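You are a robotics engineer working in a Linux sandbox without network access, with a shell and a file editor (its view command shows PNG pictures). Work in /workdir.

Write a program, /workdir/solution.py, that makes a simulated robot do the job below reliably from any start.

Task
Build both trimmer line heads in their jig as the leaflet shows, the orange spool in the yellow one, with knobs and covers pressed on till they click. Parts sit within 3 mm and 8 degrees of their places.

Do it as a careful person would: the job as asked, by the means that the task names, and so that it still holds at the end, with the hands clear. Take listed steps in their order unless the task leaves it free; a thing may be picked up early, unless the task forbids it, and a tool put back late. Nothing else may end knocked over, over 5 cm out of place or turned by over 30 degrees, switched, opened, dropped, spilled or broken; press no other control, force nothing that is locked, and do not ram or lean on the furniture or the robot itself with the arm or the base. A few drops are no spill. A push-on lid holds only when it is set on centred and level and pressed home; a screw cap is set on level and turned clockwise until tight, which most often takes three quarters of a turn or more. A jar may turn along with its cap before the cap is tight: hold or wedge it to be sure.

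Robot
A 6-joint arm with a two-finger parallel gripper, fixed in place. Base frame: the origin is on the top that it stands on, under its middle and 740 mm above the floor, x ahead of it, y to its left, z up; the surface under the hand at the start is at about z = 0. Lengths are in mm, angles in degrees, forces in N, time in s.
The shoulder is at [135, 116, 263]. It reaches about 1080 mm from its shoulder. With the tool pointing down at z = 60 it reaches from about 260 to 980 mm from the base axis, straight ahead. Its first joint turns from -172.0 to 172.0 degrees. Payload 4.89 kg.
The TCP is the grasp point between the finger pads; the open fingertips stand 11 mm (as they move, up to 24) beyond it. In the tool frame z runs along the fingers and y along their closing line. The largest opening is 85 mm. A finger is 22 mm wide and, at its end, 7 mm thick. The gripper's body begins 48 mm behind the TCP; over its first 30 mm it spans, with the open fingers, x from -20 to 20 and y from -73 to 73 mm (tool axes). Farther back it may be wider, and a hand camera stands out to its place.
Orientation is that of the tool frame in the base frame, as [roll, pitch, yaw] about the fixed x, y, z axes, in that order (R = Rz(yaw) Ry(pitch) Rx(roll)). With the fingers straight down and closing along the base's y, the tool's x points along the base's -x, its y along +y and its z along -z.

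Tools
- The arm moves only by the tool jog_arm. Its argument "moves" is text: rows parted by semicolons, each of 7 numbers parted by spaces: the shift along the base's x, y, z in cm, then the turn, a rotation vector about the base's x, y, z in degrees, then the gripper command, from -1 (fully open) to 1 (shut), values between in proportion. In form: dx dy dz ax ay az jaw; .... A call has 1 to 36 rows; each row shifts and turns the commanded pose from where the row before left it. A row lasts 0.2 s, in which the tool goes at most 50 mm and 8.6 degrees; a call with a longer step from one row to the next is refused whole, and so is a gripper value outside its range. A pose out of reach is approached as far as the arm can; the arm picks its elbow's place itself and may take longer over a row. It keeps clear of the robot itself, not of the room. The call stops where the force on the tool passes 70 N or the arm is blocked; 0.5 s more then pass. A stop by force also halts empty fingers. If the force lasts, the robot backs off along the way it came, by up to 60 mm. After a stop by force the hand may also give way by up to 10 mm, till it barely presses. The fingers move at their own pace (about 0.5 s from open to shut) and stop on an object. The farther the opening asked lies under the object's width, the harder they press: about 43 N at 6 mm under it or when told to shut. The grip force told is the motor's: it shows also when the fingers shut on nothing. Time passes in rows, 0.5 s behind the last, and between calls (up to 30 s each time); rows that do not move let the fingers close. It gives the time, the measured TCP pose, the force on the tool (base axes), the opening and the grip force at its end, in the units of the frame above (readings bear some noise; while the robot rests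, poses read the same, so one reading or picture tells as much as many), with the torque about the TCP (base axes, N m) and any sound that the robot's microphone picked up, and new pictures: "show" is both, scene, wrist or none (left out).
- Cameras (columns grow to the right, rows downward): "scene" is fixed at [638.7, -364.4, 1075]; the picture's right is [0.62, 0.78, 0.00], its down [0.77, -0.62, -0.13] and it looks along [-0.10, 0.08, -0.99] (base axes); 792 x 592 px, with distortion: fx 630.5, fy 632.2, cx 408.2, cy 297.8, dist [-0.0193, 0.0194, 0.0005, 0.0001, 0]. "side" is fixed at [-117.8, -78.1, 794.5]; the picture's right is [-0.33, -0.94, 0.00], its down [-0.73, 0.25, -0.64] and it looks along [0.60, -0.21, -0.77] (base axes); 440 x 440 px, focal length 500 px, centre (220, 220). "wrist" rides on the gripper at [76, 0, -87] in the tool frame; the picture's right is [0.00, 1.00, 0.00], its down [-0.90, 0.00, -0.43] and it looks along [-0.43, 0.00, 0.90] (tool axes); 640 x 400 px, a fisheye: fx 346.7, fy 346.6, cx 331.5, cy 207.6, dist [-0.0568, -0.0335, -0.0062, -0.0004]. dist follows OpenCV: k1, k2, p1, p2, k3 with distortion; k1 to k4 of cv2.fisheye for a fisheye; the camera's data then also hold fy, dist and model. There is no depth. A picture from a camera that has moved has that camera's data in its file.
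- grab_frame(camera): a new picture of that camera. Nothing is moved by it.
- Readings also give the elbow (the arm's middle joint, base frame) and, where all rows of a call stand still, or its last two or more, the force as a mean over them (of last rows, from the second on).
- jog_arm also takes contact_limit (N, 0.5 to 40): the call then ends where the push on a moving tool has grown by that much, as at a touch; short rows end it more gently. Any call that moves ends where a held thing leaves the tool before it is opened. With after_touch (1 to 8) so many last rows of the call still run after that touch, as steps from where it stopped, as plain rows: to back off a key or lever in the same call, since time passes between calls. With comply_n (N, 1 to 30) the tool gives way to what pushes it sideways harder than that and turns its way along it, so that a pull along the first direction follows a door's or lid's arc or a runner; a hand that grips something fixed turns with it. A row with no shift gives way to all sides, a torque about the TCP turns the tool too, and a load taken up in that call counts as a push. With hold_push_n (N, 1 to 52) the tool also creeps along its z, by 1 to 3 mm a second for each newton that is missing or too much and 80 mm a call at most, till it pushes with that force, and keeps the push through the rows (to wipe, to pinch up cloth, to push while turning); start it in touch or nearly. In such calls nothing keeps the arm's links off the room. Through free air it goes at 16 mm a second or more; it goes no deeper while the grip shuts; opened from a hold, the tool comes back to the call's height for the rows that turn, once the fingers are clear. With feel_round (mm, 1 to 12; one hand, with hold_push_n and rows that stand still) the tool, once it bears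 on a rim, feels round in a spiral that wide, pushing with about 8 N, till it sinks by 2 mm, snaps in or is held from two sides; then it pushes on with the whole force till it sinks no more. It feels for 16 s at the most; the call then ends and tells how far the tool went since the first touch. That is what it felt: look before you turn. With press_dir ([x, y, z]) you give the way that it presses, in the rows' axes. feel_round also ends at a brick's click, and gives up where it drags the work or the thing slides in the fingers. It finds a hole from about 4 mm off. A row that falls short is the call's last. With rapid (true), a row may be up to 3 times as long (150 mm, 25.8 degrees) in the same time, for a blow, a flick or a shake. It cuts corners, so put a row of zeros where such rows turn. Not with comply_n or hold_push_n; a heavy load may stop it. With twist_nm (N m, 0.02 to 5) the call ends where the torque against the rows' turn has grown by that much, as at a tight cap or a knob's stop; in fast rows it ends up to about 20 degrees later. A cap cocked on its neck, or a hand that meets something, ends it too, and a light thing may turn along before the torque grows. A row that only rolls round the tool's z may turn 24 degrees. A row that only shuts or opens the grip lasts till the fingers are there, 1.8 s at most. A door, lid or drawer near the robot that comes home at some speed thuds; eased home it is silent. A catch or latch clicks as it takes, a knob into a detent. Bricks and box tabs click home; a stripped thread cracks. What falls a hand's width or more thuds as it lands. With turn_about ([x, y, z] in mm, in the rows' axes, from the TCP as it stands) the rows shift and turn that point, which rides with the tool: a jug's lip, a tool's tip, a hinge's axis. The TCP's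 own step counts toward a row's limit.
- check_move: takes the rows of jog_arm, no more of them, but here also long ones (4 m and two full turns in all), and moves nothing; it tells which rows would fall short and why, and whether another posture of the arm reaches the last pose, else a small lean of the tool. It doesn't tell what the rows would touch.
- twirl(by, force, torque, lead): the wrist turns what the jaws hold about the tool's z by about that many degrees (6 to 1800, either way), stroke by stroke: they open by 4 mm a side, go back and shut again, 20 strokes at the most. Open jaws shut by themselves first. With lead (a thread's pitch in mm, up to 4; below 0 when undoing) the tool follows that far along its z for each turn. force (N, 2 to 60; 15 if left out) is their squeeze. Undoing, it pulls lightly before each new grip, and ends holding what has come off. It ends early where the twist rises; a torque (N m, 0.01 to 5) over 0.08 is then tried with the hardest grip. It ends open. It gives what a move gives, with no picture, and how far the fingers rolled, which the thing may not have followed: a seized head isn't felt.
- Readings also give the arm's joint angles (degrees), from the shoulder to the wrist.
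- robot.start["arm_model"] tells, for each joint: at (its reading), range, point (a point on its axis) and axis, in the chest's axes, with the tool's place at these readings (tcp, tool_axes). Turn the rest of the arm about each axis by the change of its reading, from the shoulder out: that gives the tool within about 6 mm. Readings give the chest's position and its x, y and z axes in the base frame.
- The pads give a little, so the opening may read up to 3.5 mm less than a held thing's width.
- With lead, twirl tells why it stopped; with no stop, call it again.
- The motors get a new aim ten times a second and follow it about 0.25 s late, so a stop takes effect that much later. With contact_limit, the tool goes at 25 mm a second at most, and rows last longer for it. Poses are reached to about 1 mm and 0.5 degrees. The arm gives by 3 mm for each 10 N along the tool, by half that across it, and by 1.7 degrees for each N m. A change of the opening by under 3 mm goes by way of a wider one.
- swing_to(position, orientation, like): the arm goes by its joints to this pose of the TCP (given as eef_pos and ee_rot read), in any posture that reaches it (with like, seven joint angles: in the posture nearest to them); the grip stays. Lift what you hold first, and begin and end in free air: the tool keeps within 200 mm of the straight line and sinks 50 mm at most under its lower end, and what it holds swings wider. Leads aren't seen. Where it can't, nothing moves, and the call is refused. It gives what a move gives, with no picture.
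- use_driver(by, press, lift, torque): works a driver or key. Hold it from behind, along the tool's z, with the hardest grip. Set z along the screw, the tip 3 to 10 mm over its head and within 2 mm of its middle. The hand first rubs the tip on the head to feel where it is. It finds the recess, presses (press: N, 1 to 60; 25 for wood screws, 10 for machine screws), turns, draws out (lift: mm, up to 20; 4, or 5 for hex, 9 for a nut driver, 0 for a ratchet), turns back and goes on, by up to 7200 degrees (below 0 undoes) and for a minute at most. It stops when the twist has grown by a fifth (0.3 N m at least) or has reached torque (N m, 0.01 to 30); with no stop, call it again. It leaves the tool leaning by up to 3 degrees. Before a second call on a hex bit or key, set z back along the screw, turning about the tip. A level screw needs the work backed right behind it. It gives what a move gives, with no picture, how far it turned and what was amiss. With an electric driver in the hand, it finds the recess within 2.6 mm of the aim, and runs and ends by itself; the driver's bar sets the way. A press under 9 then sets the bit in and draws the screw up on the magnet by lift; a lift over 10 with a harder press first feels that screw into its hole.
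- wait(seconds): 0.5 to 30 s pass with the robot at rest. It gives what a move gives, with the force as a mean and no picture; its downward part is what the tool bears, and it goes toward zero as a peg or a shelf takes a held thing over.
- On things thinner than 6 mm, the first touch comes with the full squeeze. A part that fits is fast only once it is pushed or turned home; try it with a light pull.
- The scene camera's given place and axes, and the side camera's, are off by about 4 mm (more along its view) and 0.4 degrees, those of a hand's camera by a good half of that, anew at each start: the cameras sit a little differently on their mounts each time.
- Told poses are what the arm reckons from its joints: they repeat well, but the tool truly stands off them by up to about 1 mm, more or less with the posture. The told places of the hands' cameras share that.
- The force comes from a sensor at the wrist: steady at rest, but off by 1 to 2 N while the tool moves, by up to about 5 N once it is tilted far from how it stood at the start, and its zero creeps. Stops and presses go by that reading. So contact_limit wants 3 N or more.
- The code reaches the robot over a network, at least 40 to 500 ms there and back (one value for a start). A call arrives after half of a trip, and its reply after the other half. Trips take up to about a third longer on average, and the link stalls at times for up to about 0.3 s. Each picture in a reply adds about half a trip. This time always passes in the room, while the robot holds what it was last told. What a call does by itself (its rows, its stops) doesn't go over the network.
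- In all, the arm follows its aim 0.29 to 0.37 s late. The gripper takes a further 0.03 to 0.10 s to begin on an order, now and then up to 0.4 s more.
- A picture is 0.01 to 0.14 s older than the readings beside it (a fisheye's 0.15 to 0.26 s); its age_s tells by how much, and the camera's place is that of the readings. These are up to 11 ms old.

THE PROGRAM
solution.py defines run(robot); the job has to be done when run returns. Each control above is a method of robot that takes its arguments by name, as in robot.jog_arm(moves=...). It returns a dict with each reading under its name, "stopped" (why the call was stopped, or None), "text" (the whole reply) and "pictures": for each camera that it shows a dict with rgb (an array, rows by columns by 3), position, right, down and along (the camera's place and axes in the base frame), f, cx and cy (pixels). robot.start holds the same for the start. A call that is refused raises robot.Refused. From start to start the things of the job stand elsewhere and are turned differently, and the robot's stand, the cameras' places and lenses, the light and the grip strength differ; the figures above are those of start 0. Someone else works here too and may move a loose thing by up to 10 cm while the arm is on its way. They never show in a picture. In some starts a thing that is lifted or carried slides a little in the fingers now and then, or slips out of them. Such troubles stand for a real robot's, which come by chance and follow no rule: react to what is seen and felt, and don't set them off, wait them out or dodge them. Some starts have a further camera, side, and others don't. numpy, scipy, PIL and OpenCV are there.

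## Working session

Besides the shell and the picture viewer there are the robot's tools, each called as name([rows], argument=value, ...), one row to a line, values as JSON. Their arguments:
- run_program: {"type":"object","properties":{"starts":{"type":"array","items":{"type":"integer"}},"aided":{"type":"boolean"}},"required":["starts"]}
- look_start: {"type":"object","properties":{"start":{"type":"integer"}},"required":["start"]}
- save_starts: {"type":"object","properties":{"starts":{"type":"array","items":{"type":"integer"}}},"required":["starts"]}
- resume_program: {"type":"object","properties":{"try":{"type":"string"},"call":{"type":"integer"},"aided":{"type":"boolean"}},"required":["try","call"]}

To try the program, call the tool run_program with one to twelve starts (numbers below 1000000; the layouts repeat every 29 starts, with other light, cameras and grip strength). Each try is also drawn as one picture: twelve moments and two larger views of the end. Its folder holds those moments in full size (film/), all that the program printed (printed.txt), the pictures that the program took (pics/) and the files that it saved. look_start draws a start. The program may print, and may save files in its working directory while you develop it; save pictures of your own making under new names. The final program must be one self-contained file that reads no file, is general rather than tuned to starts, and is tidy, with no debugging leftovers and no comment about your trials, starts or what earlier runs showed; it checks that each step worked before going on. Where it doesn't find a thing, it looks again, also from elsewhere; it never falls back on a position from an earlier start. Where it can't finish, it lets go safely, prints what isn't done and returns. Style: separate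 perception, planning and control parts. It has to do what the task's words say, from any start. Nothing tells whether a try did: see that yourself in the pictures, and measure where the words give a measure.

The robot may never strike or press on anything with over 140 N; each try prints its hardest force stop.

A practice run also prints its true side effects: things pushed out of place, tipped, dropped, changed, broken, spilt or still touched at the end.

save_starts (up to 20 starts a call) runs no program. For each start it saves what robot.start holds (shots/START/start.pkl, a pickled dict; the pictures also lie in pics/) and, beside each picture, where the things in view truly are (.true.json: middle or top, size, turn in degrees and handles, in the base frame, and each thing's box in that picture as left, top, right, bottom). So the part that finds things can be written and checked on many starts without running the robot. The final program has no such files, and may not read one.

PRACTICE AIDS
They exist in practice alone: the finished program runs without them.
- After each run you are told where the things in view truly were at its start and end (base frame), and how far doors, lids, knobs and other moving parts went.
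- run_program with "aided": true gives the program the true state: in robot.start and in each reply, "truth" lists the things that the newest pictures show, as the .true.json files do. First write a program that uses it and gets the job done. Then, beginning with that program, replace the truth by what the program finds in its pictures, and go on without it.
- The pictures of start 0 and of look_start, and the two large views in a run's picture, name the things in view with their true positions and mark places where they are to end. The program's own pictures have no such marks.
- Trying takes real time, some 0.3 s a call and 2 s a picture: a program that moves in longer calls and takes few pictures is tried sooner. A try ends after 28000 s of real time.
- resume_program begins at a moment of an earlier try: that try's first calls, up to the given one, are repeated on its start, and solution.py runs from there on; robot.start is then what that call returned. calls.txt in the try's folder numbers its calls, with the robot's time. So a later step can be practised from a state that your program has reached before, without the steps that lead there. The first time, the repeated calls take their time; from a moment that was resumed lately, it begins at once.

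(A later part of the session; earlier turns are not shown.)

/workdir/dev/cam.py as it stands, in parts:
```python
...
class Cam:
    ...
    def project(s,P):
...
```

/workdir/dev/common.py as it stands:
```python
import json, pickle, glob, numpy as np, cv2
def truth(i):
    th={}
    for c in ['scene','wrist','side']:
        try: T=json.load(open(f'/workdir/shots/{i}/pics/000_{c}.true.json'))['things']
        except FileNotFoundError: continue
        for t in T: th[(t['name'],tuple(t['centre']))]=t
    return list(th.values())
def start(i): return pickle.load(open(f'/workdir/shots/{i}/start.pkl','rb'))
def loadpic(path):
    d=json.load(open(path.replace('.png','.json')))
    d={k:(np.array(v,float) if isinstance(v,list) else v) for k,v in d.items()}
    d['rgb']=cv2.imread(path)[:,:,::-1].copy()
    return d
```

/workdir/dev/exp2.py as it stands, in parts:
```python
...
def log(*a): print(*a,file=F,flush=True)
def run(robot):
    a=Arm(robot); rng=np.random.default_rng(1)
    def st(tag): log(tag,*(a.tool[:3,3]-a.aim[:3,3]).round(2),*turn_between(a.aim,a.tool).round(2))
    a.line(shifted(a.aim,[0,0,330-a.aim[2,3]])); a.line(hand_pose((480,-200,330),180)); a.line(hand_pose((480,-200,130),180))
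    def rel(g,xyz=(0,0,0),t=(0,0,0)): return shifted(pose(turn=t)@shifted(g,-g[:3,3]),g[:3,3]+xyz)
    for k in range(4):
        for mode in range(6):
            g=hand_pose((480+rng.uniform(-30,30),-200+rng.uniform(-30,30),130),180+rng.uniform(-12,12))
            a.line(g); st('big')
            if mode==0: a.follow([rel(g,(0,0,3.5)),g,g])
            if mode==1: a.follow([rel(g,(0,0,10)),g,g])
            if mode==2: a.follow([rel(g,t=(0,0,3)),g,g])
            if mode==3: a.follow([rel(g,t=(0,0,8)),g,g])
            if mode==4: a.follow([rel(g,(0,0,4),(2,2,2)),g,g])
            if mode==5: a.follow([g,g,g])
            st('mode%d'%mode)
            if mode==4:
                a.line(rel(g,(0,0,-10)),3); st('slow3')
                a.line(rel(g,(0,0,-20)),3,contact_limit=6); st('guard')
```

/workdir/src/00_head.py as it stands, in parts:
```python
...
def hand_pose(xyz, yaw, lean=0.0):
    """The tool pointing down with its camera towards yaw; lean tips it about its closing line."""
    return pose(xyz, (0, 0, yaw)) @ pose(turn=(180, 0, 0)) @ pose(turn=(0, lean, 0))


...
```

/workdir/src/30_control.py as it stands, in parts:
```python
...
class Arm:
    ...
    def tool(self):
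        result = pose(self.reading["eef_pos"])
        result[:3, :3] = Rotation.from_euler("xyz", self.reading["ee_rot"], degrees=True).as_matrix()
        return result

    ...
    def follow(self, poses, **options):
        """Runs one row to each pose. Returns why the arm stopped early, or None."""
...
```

```bash
cd /workdir; ls -d runs/*; for d in runs/008* ; do sort -s -k1,1 $d/log.txt | awk '{printf "%s | ", $0; if (NR%2==0) print ""}'; done
```

```text
runs/003_start10
runs/004_start29
runs/005_start29
runs/006_start29
runs/007_start29
runs/008_start29
runs/008_start3
big -0.31 -0.33 -0.3 -0.1 0.01 -0.16 | big -0.02 -0.01 0.3 -0.0 -0.0 -0.06 | 
big 0.14 -0.55 -0.3 -0.1 -0.0 -0.09 | big -0.25 -0.81 -0.3 0.0 -0.1 -0.02 | 
big -0.48 -0.21 0.1 -0.09 0.11 -0.08 | big -0.51 -0.14 0.1 -0.2 0.01 0.03 | 
big -0.41 -0.34 0.0 -0.19 -0.12 -0.11 | big -0.22 -0.11 0.2 -0.29 -0.06 -0.14 | 
big -0.2 -0.29 -0.1 -0.3 0.09 0.11 | big -0.41 -0.54 -0.2 -0.06 -0.22 0.12 | 
big -0.26 -0.25 -0.6 -0.2 -0.01 0.04 | big -0.7 -0.68 -0.5 -0.12 0.08 -0.12 | 
big 0.42 -0.12 -0.6 -0.0 -0.2 -0.02 | big -0.14 -0.08 -0.2 0.01 -0.1 -0.16 | 
big -0.58 0.09 -0.1 0.1 0.01 0.14 | big -0.07 -0.45 -0.4 -0.09 -0.11 -0.07 | 
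big 0.02 -0.48 0.1 0.02 -0.2 0.2 | big -0.53 -0.5 -0.2 0.09 0.11 -0.06 | 
big 0.02 0.11 -0.2 0.03 -0.2 0.07 | big -0.58 -0.29 -0.1 -0.1 0.1 -0.03 | 
big -0.14 0.17 0.2 0.11 -0.09 -0.2 | big 0.11 -0.53 0.0 -0.19 0.12 -0.06 | 
big 0.39 0.44 -0.3 -0.09 -0.11 -0.02 | big -0.32 0.37 -0.1 0.0 0.2 0.13 | 
guard -0.08 -0.61 0.1 -0.2 0.02 0.02 | guard 0.14 -0.55 -0.2 -0.0 -0.0 0.24 | 
guard 0.02 -0.58 0.2 -0.0 -0.0 -0.2 | guard -0.21 -0.16 -0.5 -0.01 0.1 -0.02 | 
mode0 -0.31 -0.23 0.0 0.0 -0.0 -0.16 | mode0 -0.41 -0.44 0.1 -0.2 -0.02 -0.11 | 
mode0 0.42 -0.22 -0.1 -0.0 -0.1 -0.02 | mode0 -0.28 -0.09 -0.3 0.0 0.0 0.07 | 
mode1 -0.22 0.09 0.2 -0.1 0.0 -0.06 | mode1 -0.42 -0.11 0.1 -0.2 -0.04 -0.14 | 
mode1 -0.04 -0.08 -0.2 0.01 -0.1 -0.16 | mode1 -0.28 -0.39 0.2 0.0 -0.0 0.07 | 
mode2 0.14 -0.55 -0.4 -0.0 -0.0 0.21 | mode2 -0.1 -0.49 -0.2 -0.2 -0.0 0.31 | 
mode2 -0.48 -0.11 -0.2 0.01 -0.1 -0.16 | mode2 0.06 -0.33 0.2 -0.0 -0.0 -0.1 | 
mode3 -0.15 -0.71 -0.3 -0.0 -0.0 0.08 | mode3 -0.41 -0.54 -0.2 -0.18 -0.14 -0.08 | 
mode3 0.03 -0.45 -0.3 0.01 -0.1 0.03 | mode3 0.11 -0.43 0.0 -0.1 0.01 -0.07 | 
mode4 -0.38 -0.71 0.2 -0.2 0.02 0.02 | mode4 -0.06 -0.05 0.0 -0.0 -0.0 0.24 | 
mode4 0.12 -0.48 0.4 -0.0 -0.0 -0.1 | mode4 -0.11 -0.06 -0.1 -0.01 0.1 -0.02 | 
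mode5 -0.31 -0.44 0.0 -0.2 0.01 0.03 | mode5 -0.4 -0.68 -0.3 0.0 0.0 -0.12 | 
mode5 -0.43 -0.6 0.0 -0.0 -0.0 -0.06 | mode5 -0.02 -0.03 -0.3 0.0 0.1 0.13 | 
slow3 -0.38 -0.51 -0.3 -0.2 0.02 0.02 | slow3 0.24 -0.35 -0.4 -0.0 -0.0 0.24 | 
slow3 0.02 -0.48 0.2 -0.0 -0.0 -0.2 | slow3 -0.21 -0.26 -0.3 -0.01 0.1 -0.02 | 
big 0.09 -0.53 0.1 -0.2 0.03 0.04 | big 0.58 0.09 0.0 0.0 0.1 0.14 | 
big -0.16 -0.25 0.4 -0.1 -0.0 -0.09 | big -0.45 -0.81 0.0 -0.1 -0.1 -0.02 | 
big 0.22 -0.01 0.3 -0.19 0.12 0.02 | big 0.09 -0.24 -0.1 -0.0 0.0 -0.07 | 
big 0.09 -1.24 -0.4 -0.09 -0.11 -0.21 | big -0.22 -0.81 0.2 -0.2 -0.04 -0.04 | 
big -0.1 0.01 0.0 -0.2 0.2 0.31 | big 0.19 -0.04 -0.2 0.02 -0.1 -0.18 | 
big -0.16 0.05 -0.3 -0.01 0.1 0.14 | big 0.1 -0.08 -0.2 -0.41 0.03 -0.11 | 
big 0.12 -0.02 0.1 -0.0 -0.0 -0.02 | big -0.24 -0.08 -0.1 -0.13 0.18 -0.16 | 
big 0.52 0.39 0.0 0.06 0.31 0.14 | big -0.07 -0.65 0.1 -0.11 0.09 0.03 | 
big 0.62 0.02 -0.2 -0.1 -0.01 0.0 | big 0.07 0.0 0.3 0.0 0.0 -0.16 | 
big 0.72 0.11 0.2 -0.07 -0.21 -0.23 | big -0.18 0.21 -0.3 0.0 0.2 -0.23 | 
big 0.36 -0.03 0.0 0.01 -0.1 0.0 | big -0.19 0.27 -0.2 -0.28 0.23 0.04 | 
big 0.29 -0.46 -0.2 -0.09 -0.11 0.28 | big 0.38 -0.33 0.4 -0.1 0.1 0.03 | 
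guard -0.08 -0.11 -0.1 -0.1 0.01 -0.08 | guard 0.24 -0.55 -0.1 -0.2 0.09 -0.06 | 
guard -0.18 -0.18 -0.2 -0.09 -0.11 0.0 | guard 0.49 -0.86 0.0 -0.1 -0.01 0.08 | 
mode0 0.09 -0.53 -0.1 -0.1 0.01 0.14 | mode0 0.19 -1.14 -0.1 -0.1 -0.01 -0.31 | 
mode0 0.22 -0.02 0.3 0.0 0.2 -0.02 | mode0 -0.38 0.31 0.0 -0.1 -0.01 -0.23 | 
mode1 0.08 -0.41 -0.2 -0.1 0.1 0.04 | mode1 -0.32 -0.71 -0.2 -0.1 -0.02 -0.14 | 
mode1 -0.24 -0.08 0.2 -0.03 0.2 -0.16 | mode1 0.32 0.01 -0.2 0.1 0.1 -0.23 | 
mode2 -0.16 -0.35 0.3 -0.1 0.1 0.21 | mode2 0.0 -0.09 0.0 -0.1 0.1 0.01 | 
mode2 0.22 -0.01 -0.1 -0.01 0.1 0.04 | mode2 0.06 -0.43 0.0 -0.1 -0.01 0.1 | 
mode3 -0.05 -0.91 0.0 -0.1 -0.0 -0.12 | mode3 0.29 0.16 -0.4 0.0 -0.0 0.02 | 
mode3 -0.07 -0.55 -0.1 -0.01 0.1 -0.07 | mode3 -0.29 0.17 -0.2 -0.19 0.12 0.14 | 
mode4 -0.08 -0.31 0.0 -0.1 0.01 -0.08 | mode4 0.24 -0.35 -0.5 -0.2 -0.01 -0.06 | 
mode4 -0.28 0.02 -0.2 -0.09 -0.11 0.0 | mode4 0.49 -0.86 -0.3 -0.1 -0.01 0.08 | 
mode5 0.09 0.06 -0.2 -0.1 0.0 -0.17 | mode5 -0.0 0.02 -0.2 -0.2 -0.03 -0.12 | 
mode5 0.07 0.1 0.4 -0.09 -0.11 -0.16 | mode5 0.28 -0.33 0.4 -0.2 0.0 0.13 | 
slow3 -0.08 -0.01 -0.5 -0.1 0.01 -0.08 | slow3 0.44 -0.75 -0.2 -0.2 0.09 -0.06 | 
slow3 -0.18 -0.08 -0.4 -0.09 -0.11 0.0 | slow3 0.29 -0.76 -0.2 -0.1 -0.01 0.08 | 
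```

```bash
cd /workdir/src; python3 - <<'EOF'
s=open('../dev/exp2.py').read()
i=s.index("    for k in range(4):")
s=s[:i]+'''    import time; log(time.time())
    g=hand_pose((480,-200,130),180)
    def seq(tag,f,n):
        out=[]
        for k in range(n):
            a.follow(f(k)); out.append('%5.2f %5.2f %5.2f'%tuple(a.tool[:3,3]-a.aim[:3,3]))
        log(tag,' | '.join(out))
    seq('same3',lambda k:[rel(g,(0,3,3)),g,g],6)
    seq('same-3',lambda k:[rel(g,(0,-3,3)),g,g],6)
    seq('same10',lambda k:[rel(g,(5,10,5)),g,g],6)
    seq('slow',lambda k:[rel(g,(0,4,4)),rel(g,(0,3,3)),rel(g,(0,2,2)),rel(g,(0,1,1)),g,g],6)
    seq('hold',lambda k:[rel(g,(0,3,3)),rel(g,(0,3,3)),g,g],6)
    seq('off y',lambda k:[rel(g,(0,3+.2*k,3)),rel(g,(0,.2*k,0)),rel(g,(0,.2*k,0))],8)
    seq('creep y',lambda k:[rel(g,(0,1.4+.3*k,0))],12)
    seq('creep x',lambda k:[rel(g,(.3*k,4.7,0))],10)
    log(time.time())
'''
open('../dev/exp2.py','w').write(s)
EOF
cat 00_head.py 30_control.py ../dev/exp2.py > ../solution.py
```

```text
(no output)
```

run_program(starts=[29,3])

```text
start 29: the program ran to its end; ended at 93 s after 63 calls; force stops 0; side effects: none; picture: runs/009_start29/film.png
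truly, at the start (base frame, mm): line eyelet middle [576.0, -121.0, 8.0], turned 86.0 degrees; line eyelet middle [725.0, -219.0, 8.0], turned -117.0 degrees; yellow housing middle [875.0, -312.0, 17.0], turned -168.0 degrees; coil spring middle [699.0, -269.0, 8.0], turned 117.0 degrees; orange line spool middle [474.0, -87.0, 20.0], turned -105.0 degrees; line eyelet middle [383.0, -90.0, 8.0], turned 94.0 degrees; line eyelet middle [291.0, -318.0, 8.0], turned 54.0 degrees; red housing middle [351.0, -4.0, 17.0], turned -68.0 degrees; coil spring middle [203.0, -310.0, 8.0], turned -123.0 degrees; green line spool middle [289.0, -228.0, 20.0], turned 178.0 degrees; bump knob middle [650.0, -62.0, 12.0], turned -64.0 degrees; yellow cover middle [675.0, -398.0, 10.0], turned -80.0 degrees; bump knob middle [252.0, -363.0, 12.0], turned -90.0 degrees; red cover middle [532.0, -375.0, 10.0], turned -50.0 degrees; line head leaflet middle [383.0, -565.0, 133.0], turned -177.0 degrees
truly, at the end (base frame, mm): line eyelet middle [576.0, -121.0, 8.0], turned 86.0 degrees; line eyelet middle [725.0, -219.0, 8.0], turned -117.0 degrees; yellow housing middle [875.0, -312.0, 17.0], turned -168.0 degrees; coil spring middle [699.0, -269.0, 8.0], turned 117.0 degrees; orange line spool middle [474.0, -87.0, 20.0], turned -105.0 degrees; line eyelet middle [383.0, -90.0, 8.0], turned 94.0 degrees; line eyelet middle [291.0, -318.0, 8.0], turned 54.0 degrees; red housing middle [351.0, -4.0, 17.0], turned -68.0 degrees; coil spring middle [203.0, -310.0, 8.0], turned -123.0 degrees; green line spool middle [289.0, -228.0, 20.0], turned 178.0 degrees; bump knob middle [650.0, -62.0, 12.0], turned -64.0 degrees; yellow cover middle [675.0, -398.0, 10.0], turned -80.0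 degrees; bump knob middle [252.0, -363.0, 12.0], turned -90.0 degrees; red cover middle [532.0, -375.0, 10.0], turned -50.0 degrees; line head leaflet middle [383.0, -565.0, 133.0], turned -177.0 degrees

start 3: the program ran to its end; ended at 75 s after 63 calls; force stops 0; side effects: none; picture: runs/009_start3/film.png
truly, at the start (base frame, mm): line eyelet middle [642.0, -182.0, 8.0], turned 14.0 degrees; line eyelet middle [558.0, -187.0, 8.0], turned -13.0 degrees; yellow housing middle [758.0, -56.0, 17.0], turned -67.0 degrees; coil spring middle [822.0, -321.0, 8.0], turned 6.0 degrees; orange line spool middle [915.0, -240.0, 20.0], turned 31.0 degrees; line eyelet middle [249.0, -191.0, 8.0], turned 39.0 degrees; line eyelet middle [156.0, -338.0, 8.0], turned -166.0 degrees; red housing middle [355.0, -284.0, 17.0], turned -144.0 degrees; coil spring middle [218.0, -301.0, 8.0], turned 2.0 degrees; green line spool middle [466.0, -144.0, 20.0], turned 57.0 degrees; bump knob middle [901.0, -472.0, 12.0], turned 39.0 degrees; yellow cover middle [762.0, -418.0, 10.0], turned 24.0 degrees; bump knob middle [262.0, -473.0, 12.0], turned -102.0 degrees; red cover middle [422.0, -438.0, 10.0], turned -156.0 degrees
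truly, at the end (base frame, mm): line eyelet middle [642.0, -182.0, 8.0], turned 14.0 degrees; line eyelet middle [558.0, -187.0, 8.0], turned -13.0 degrees; yellow housing middle [758.0, -56.0, 17.0], turned -67.0 degrees; coil spring middle [822.0, -321.0, 8.0], turned 6.0 degrees; orange line spool middle [915.0, -240.0, 20.0], turned 31.0 degrees; line eyelet middle [249.0, -191.0, 8.0], turned 39.0 degrees; line eyelet middle [156.0, -338.0, 8.0], turned -166.0 degrees; red housing middle [355.0, -284.0, 17.0], turned -144.0 degrees; coil spring middle [218.0, -301.0, 8.0], turned 2.0 degrees; green line spool middle [466.0, -144.0, 20.0], turned 57.0 degrees; bump knob middle [901.0, -472.0, 12.0], turned 39.0 degrees; yellow cover middle [762.0, -418.0, 10.0], turned 24.0 degrees; bump knob middle [262.0, -473.0, 12.0], turned -102.0 degrees; red cover middle [422.0, -438.0, 10.0], turned -156.0 degrees; line head leaflet middle [547.0, -628.0, 133.0], turned -179.0 degrees
```

```bash
cd /workdir; cat runs/009*/log.txt
```

```text
1798028259.8602335
same3  0.10  0.00 -0.10 |  0.10 -0.40 -0.60 |  0.00 -0.20 -0.40 | -0.20 -0.70  0.30 | -0.20 -0.70 -0.10 | -0.20 -0.60 -0.20
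same-3 -0.50 -0.40  0.20 | -0.60 -0.60  0.00 | -0.60 -0.60  0.10 | -0.70 -0.70  0.10 | -0.60 -0.50  0.30 | -0.60 -0.80  0.50
same10 -0.50 -0.20  0.10 | -0.10 -0.40  0.30 | -0.20 -0.50  0.10 | -0.30 -0.10  0.30 | -0.30 -0.20  0.50 | -0.20  0.00  0.30
slow -0.10 -0.40  0.00 | -0.30  0.10  0.00 | -0.40 -0.10 -0.50 | -0.60 -0.10 -0.10 | -0.70 -0.20 -0.20 |  0.50 -0.30 -0.20
hold  0.40 -0.20  0.00 |  0.40 -0.40 -0.30 |  0.30 -0.30 -0.10 |  0.20 -0.10  0.00 |  0.00 -0.60 -0.10 | -0.30 -0.40 -0.40
off y -0.20 -0.40 -0.10 |  0.00 -0.30 -0.10 |  0.00 -0.30 -0.10 | -0.20 -0.50 -0.20 |  0.10 -0.30  0.00 | -0.10 -0.40  0.00 | -0.20 -0.20  0.40 |  0.00 -0.60  0.10
creep y  0.00 -0.60  0.10 |  0.00 -0.90  0.10 | -0.20  0.00  0.10 | -0.20 -0.30  0.10 | -0.20 -0.60  0.10 | -0.20 -0.90  0.10 | -0.60 -0.30  0.20 | -0.60 -0.60  0.20 | -0.60 -0.90  0.20 |  0.00 -0.50  0.00 |  0.00 -0.90  0.00 | -0.10 -0.40 -0.20
creep x -0.10 -0.60 -0.20 | -0.40 -0.60 -0.20 | -0.10  0.00 -0.20 | -0.50 -0.10 -0.10 | -0.80 -0.10 -0.10 | -0.10  0.00 -0.20 | -0.40  0.00 -0.10 | -0.70  0.00 -0.20 |  0.00 -0.50 -0.30 | -0.40 -0.50 -0.20
1798028317.1686301
1798028258.881203
same3  0.30 -0.90 -0.20 |  0.30 -1.00 -0.30 |  0.00 -0.50 -0.10 | -0.10 -0.50 -0.20 | -0.20  0.30 -0.20 | -0.20  0.20 -0.30
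same-3  0.40 -0.60  0.30 |  0.40 -0.40  0.10 |  0.20 -0.60  0.30 |  0.20 -0.40  0.40 |  0.00 -0.50  0.50 | -0.10 -0.20  0.20
same10 -0.40 -0.20  0.40 | -0.50 -0.20  0.40 |  0.60 -0.30  0.40 |  0.50  0.00  0.20 |  0.40 -0.40  0.10 |  0.30 -0.60 -0.20
slow  0.00 -0.50  0.30 | -0.40 -0.20  0.10 |  0.30  0.00  0.20 |  0.30 -0.20  0.20 |  0.50 -0.50 -0.10 |  0.20 -0.20 -0.20
hold  0.10  0.20 -0.30 |  0.30 -0.10  0.40 |  0.20 -0.10  0.30 |  0.20  0.20  0.30 |  0.40  0.10  0.20 |  0.30  0.20 -0.20
off y  0.30  0.00  0.30 |  0.40 -0.30  0.20 |  0.50  0.20  0.10 |  0.50 -0.40 -0.10 | -0.40  0.20  0.40 |  0.30 -0.30 -0.10 | -0.40 -0.20 -0.20 | -0.40  0.00 -0.10
creep y -0.40  0.00 -0.10 | -0.50 -0.30 -0.10 | -0.50 -0.60 -0.10 | -0.10 -0.10  0.00 | -0.20 -0.40  0.00 | -0.20 -0.70 -0.10 |  0.30  0.00 -0.20 |  0.30 -0.30 -0.20 |  0.30 -0.60 -0.20 |  0.30 -0.90 -0.20 |  0.40 -0.40 -0.10 |  0.40 -0.80 -0.10
creep x  0.40 -0.70 -0.10 |  0.10 -0.80 -0.10 | -0.20 -0.80 -0.10 | -0.50 -0.80 -0.10 |  0.60  0.20 -0.10 |  0.30  0.10 -0.10 |  0.00  0.10 -0.10 | -0.30  0.10 -0.10 |  0.30  0.00 -0.10 |  0.00 -0.10  0.00
1798028308.38257
```

```bash
cd /workdir; python3 -c "
import cv2,numpy as np,glob
f=sorted(glob.glob('runs/007_start29/pics/*wrist.png'))
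ims=[cv2.imread(x) for x in f]
def cr(i): 
    im=cv2.resize(ims[i][130:400,172:492],None,fx=1.5,fy=1.5,interpolation=cv2.INTER_CUBIC); cv2.putText(im,str(i),(5,25),0,.8,(255,255,255),2); return im
cv2.imwrite('v/a.png',np.vstack([np.hstack([cr(i) for i in r]) for r in [(1,3,4,6),(7,9,10,12),(16,21,22,24)]]))
cv2.imwrite('v/b.png',np.vstack([np.hstack([cr(i) for i in r]) for r in [(25,27,28,30),(37,39,40,42)]]))
"
```

```text
(no output)
```

View /workdir/v/a.png

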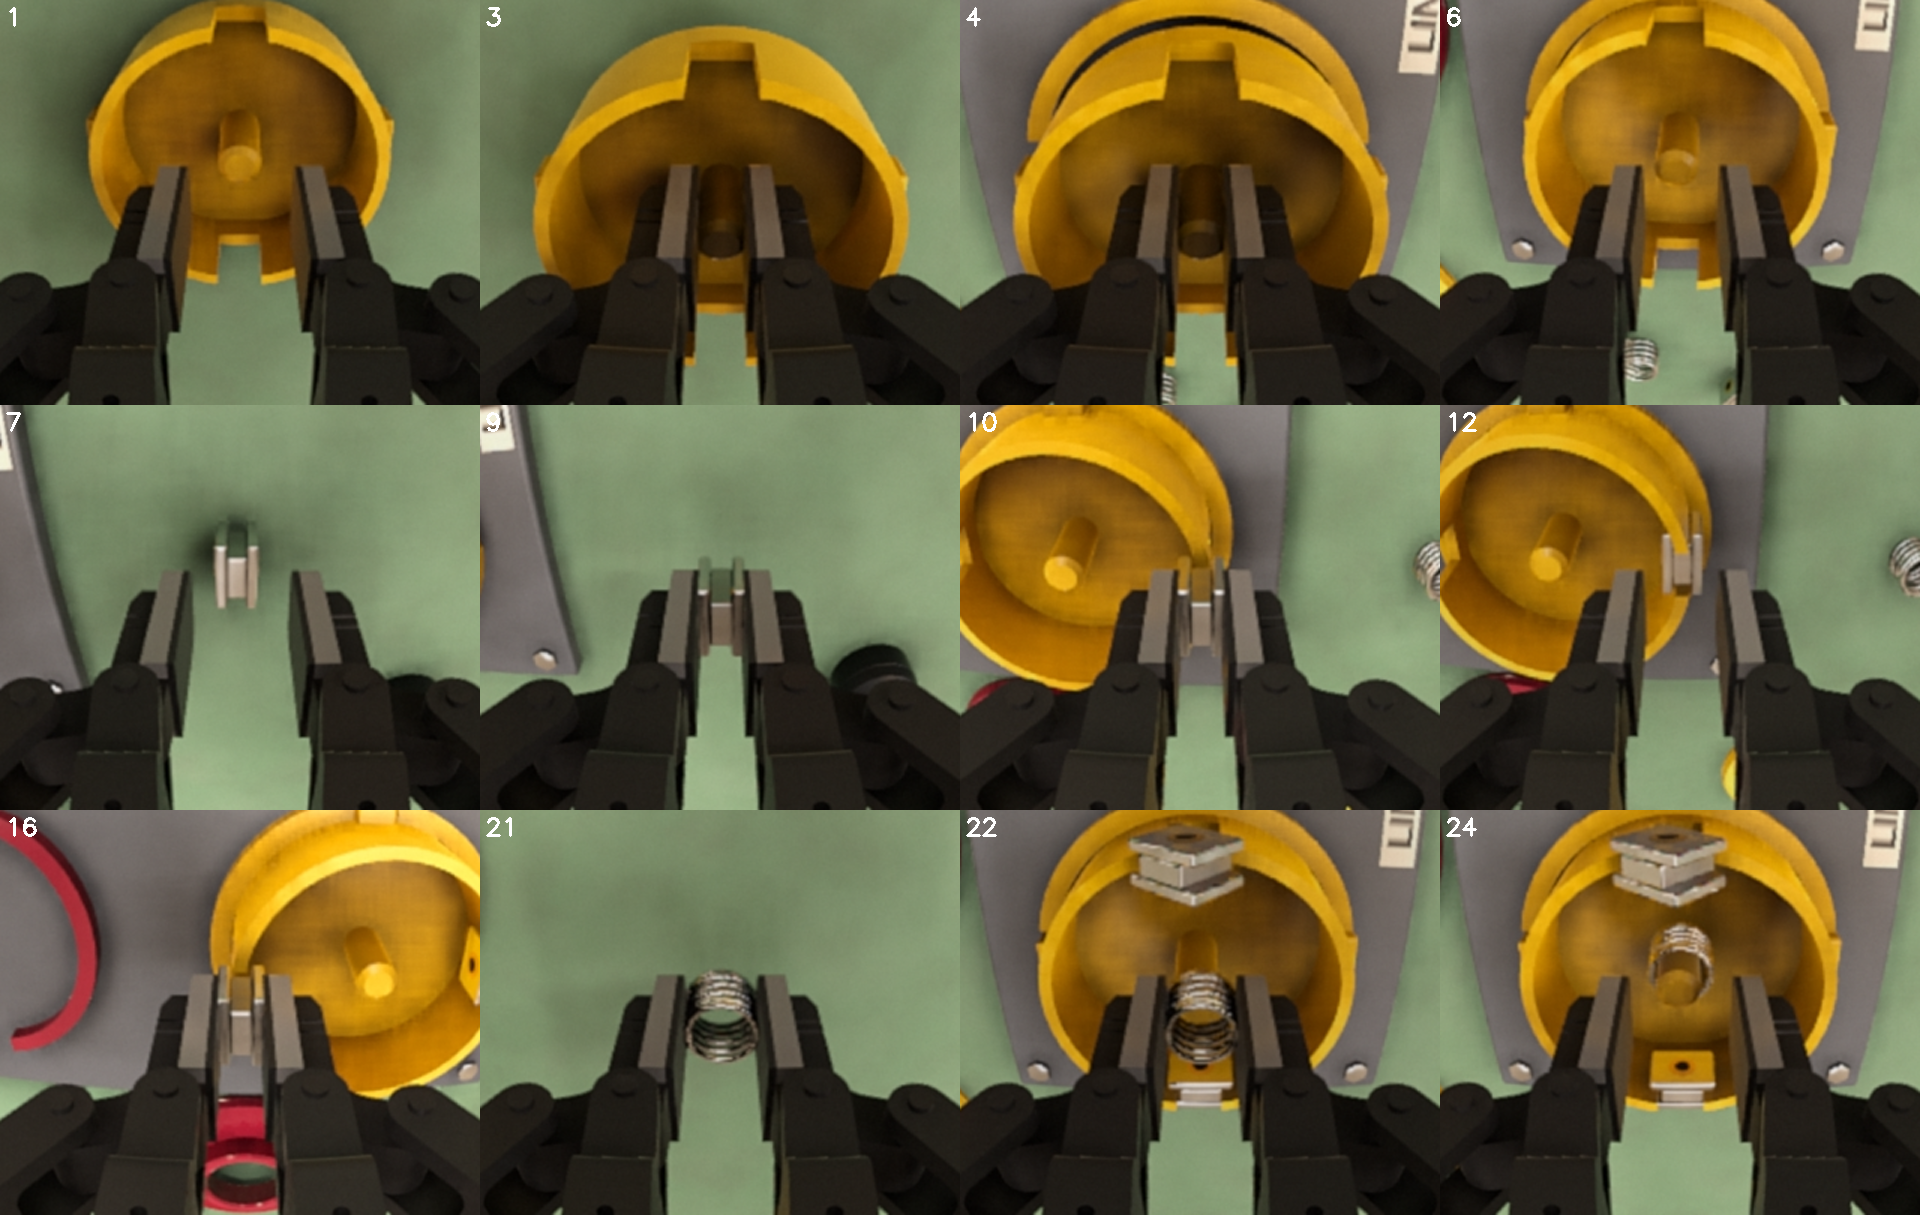

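View /workdir/v/b.png

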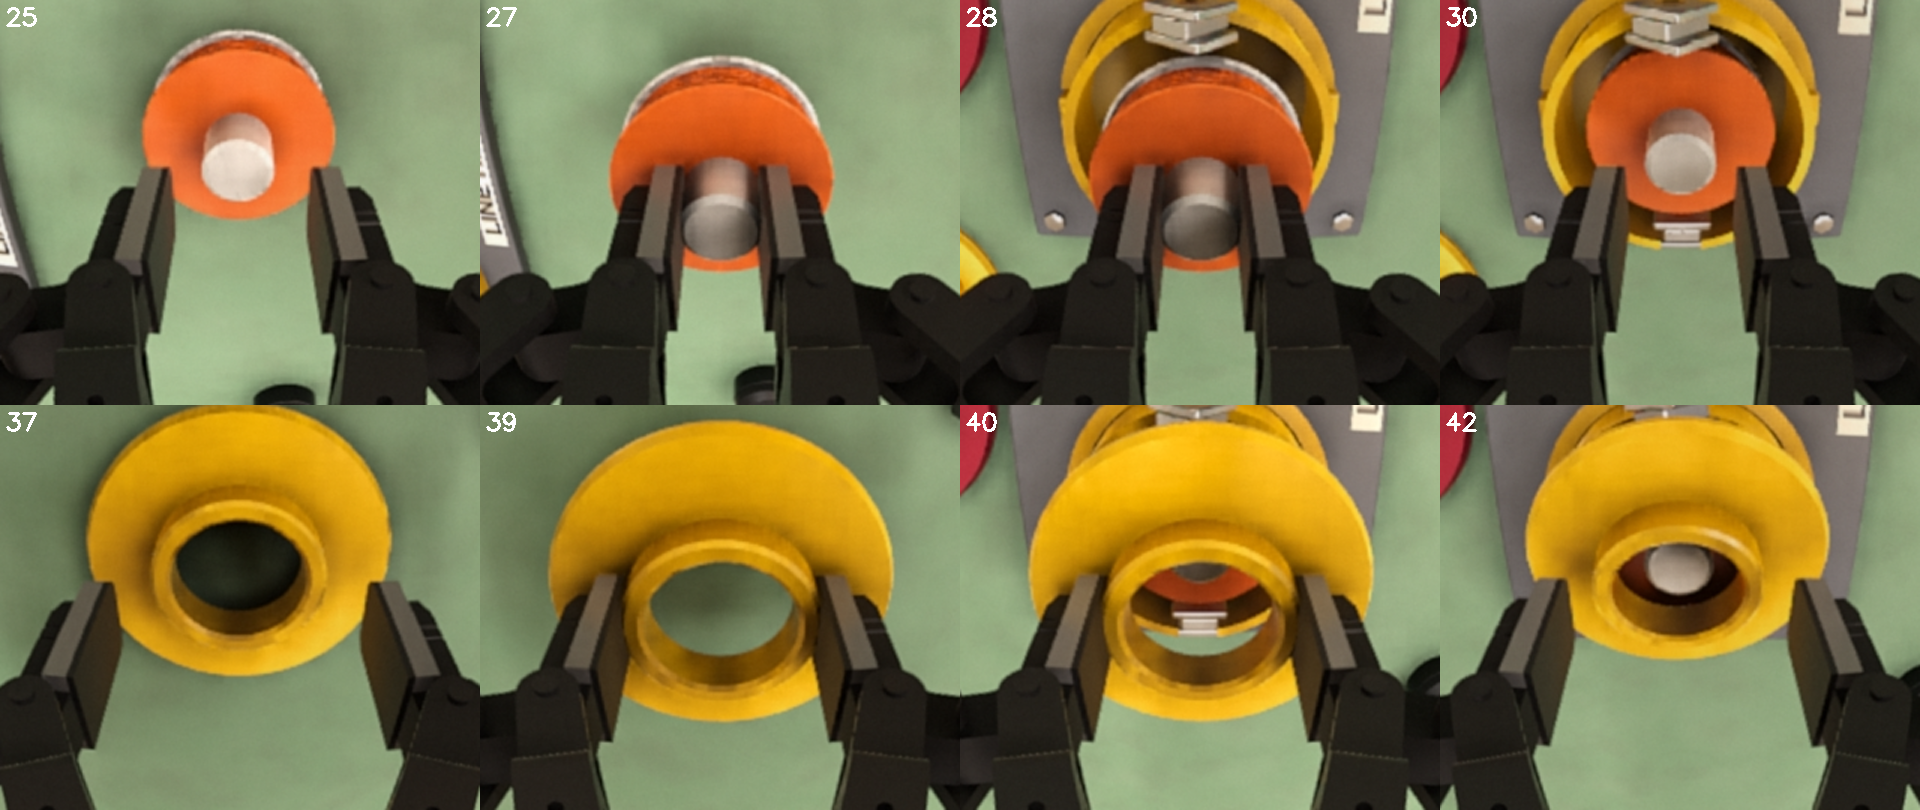

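```bash
cd /workdir/dev; cat > col.py <<'EOF'
from common import *; from cam import *
import collections
D=collections.defaultdict(list)
for i in range(40):
    S=start(i)
    for cn in ('scene','wrist'):
        c=Cam(S['pictures'][cn]); im=c.rgb.astype(float); hsv=cv2.cvtColor(c.rgb,cv2.COLOR_RGB2HSV)
        m=(hsv[...,0]>35)&(hsv[...,0]<80)&(hsv[...,1]>25)&(hsv[...,2]>40)
        tb=np.median(im[m],0); D[cn+' raw table'].append(tb); g=np.array([112,140,104])/tb
        n=(im*g); sub=n[m][::997]; D[cn+' table']+=list(sub)
        for t in json.load(open(f'../shots/{i}/pics/000_{cn}.true.json'))['things']:
            nm=t['name']; r,z={'housing':(22,20),'spool':(20,21),'cover':(35,6),'knob':(5,24)}.get(nm.split()[-1],(0,0))
            if not r: continue
            a=np.arange(8)*.785; uv=c.project(np.stack([t['centre'][0]+r*np.cos(a),t['centre'][1]+r*np.sin(a),z+0*a],1)).round().astype(int)
            if (uv<0).any() or (uv>=im.shape[1::-1]).any(): continue
            D[cn+' '+nm].append(np.median(n[uv[:,1],uv[:,0]],0))
for k in sorted(D):
    v=np.array(D[k]); hsv=cv2.cvtColor((v[None]/400).astype(np.float32),cv2.COLOR_RGB2HSV)[0]; h=(hsv[:,0]+60)%360-60
    q=lambda x: np.percentile(x,[2,10,50,90,98])
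    print(k.ljust(26),len(v),'H',q(h).round(),'S',q(hsv[:,1]).round(2),'V',(q(hsv[:,2])*400).round())
EOF
python3 col.py; cd ..; python3 -c "
import cv2,numpy as np
ims=[cv2.resize(cv2.imread(f'shots/{i}/pics/000_wrist.png'),(480,300),interpolation=cv2.INTER_AREA) for i in range(1,40,2)][:16]
cv2.imwrite('v/a.png',np.vstack([np.hstack(ims[k:k+4]) for k in range(0,16,4)]))"
```

```text
scene bump knob            80 H [ 24.  37.  55. 100. 112.] S [0.03 0.07 0.12 0.24 0.26] V [ 25.  29.  44.  82. 145.]
scene green line spool     40 H [117. 118. 119. 121. 122.] S [0.35 0.39 0.47 0.58 0.6 ] V [143. 154. 171. 192. 197.]
scene orange line spool    40 H [18. 20. 22. 26. 30.] S [0.53 0.63 0.76 0.84 0.86] V [140. 157. 212. 237. 240.]
scene raw table            40 H [ 74.  81.  91. 102. 111.] S [0.2  0.23 0.27 0.3  0.3 ] V [114. 123. 138. 155. 179.]
scene red cover            40 H [ -9.  -8.  -7.   4. 148.] S [0.08 0.16 0.72 0.76 0.77] V [ 96. 107. 142. 184. 246.]
scene red housing          40 H [-14.  -9.  -5.  25. 116.] S [0.05 0.08 0.7  0.86 0.9 ] V [ 54.  62.  92. 205. 236.]
scene table                9008 H [ 98. 102. 107. 111. 116.] S [0.21 0.24 0.26 0.29 0.31] V [ 84. 112. 140. 161. 173.]
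scene yellow cover         40 H [45. 46. 49. 61. 75.] S [0.33 0.45 0.84 0.92 0.94] V [135. 173. 221. 248. 260.]
scene yellow housing       40 H [39. 40. 43. 45. 45.] S [0.34 0.46 0.86 0.98 1.  ] V [123. 131. 171. 208. 229.]
wrist bump knob            58 H [  3.  41.  64.  92. 107.] S [0.05 0.08 0.14 0.27 0.9 ] V [  1.  27.  37.  65. 107.]
wrist green line spool     27 H [  0.  36. 118. 120. 120.] S [0.   0.09 0.48 0.54 0.56] V [  0.  12. 158. 173. 184.]
wrist orange line spool    34 H [22. 23. 28. 54. 68.] S [0.12 0.26 0.66 0.8  0.82] V [ 23.  30. 171. 212. 226.]
wrist raw table            40 H [ 74.  81.  89. 100. 116.] S [0.2  0.22 0.25 0.28 0.29] V [136. 149. 183. 213. 229.]
wrist red cover            32 H [-9. -9. -7. -4. 21.] S [0.27 0.64 0.72 0.74 0.75] V [ 68. 120. 140. 160. 181.]
wrist red housing          26 H [-9. -8. -7. -2. 53.] S [0.25 0.56 0.75 0.84 0.91] V [ 25.  43.  86.  99. 110.]
wrist table                4745 H [ 96. 103. 107. 111. 114.] S [0.21 0.23 0.26 0.28 0.32] V [ 82. 117. 139. 156. 171.]
wrist yellow cover         38 H [46. 48. 63. 73. 84.] S [0.18 0.27 0.56 0.81 0.89] V [ 20.  91. 182. 218. 227.]
wrist yellow housing       32 H [37. 42. 45. 60. 84.] S [0.16 0.25 0.86 0.98 0.99] V [ 22.  33. 141. 163. 186.]
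```

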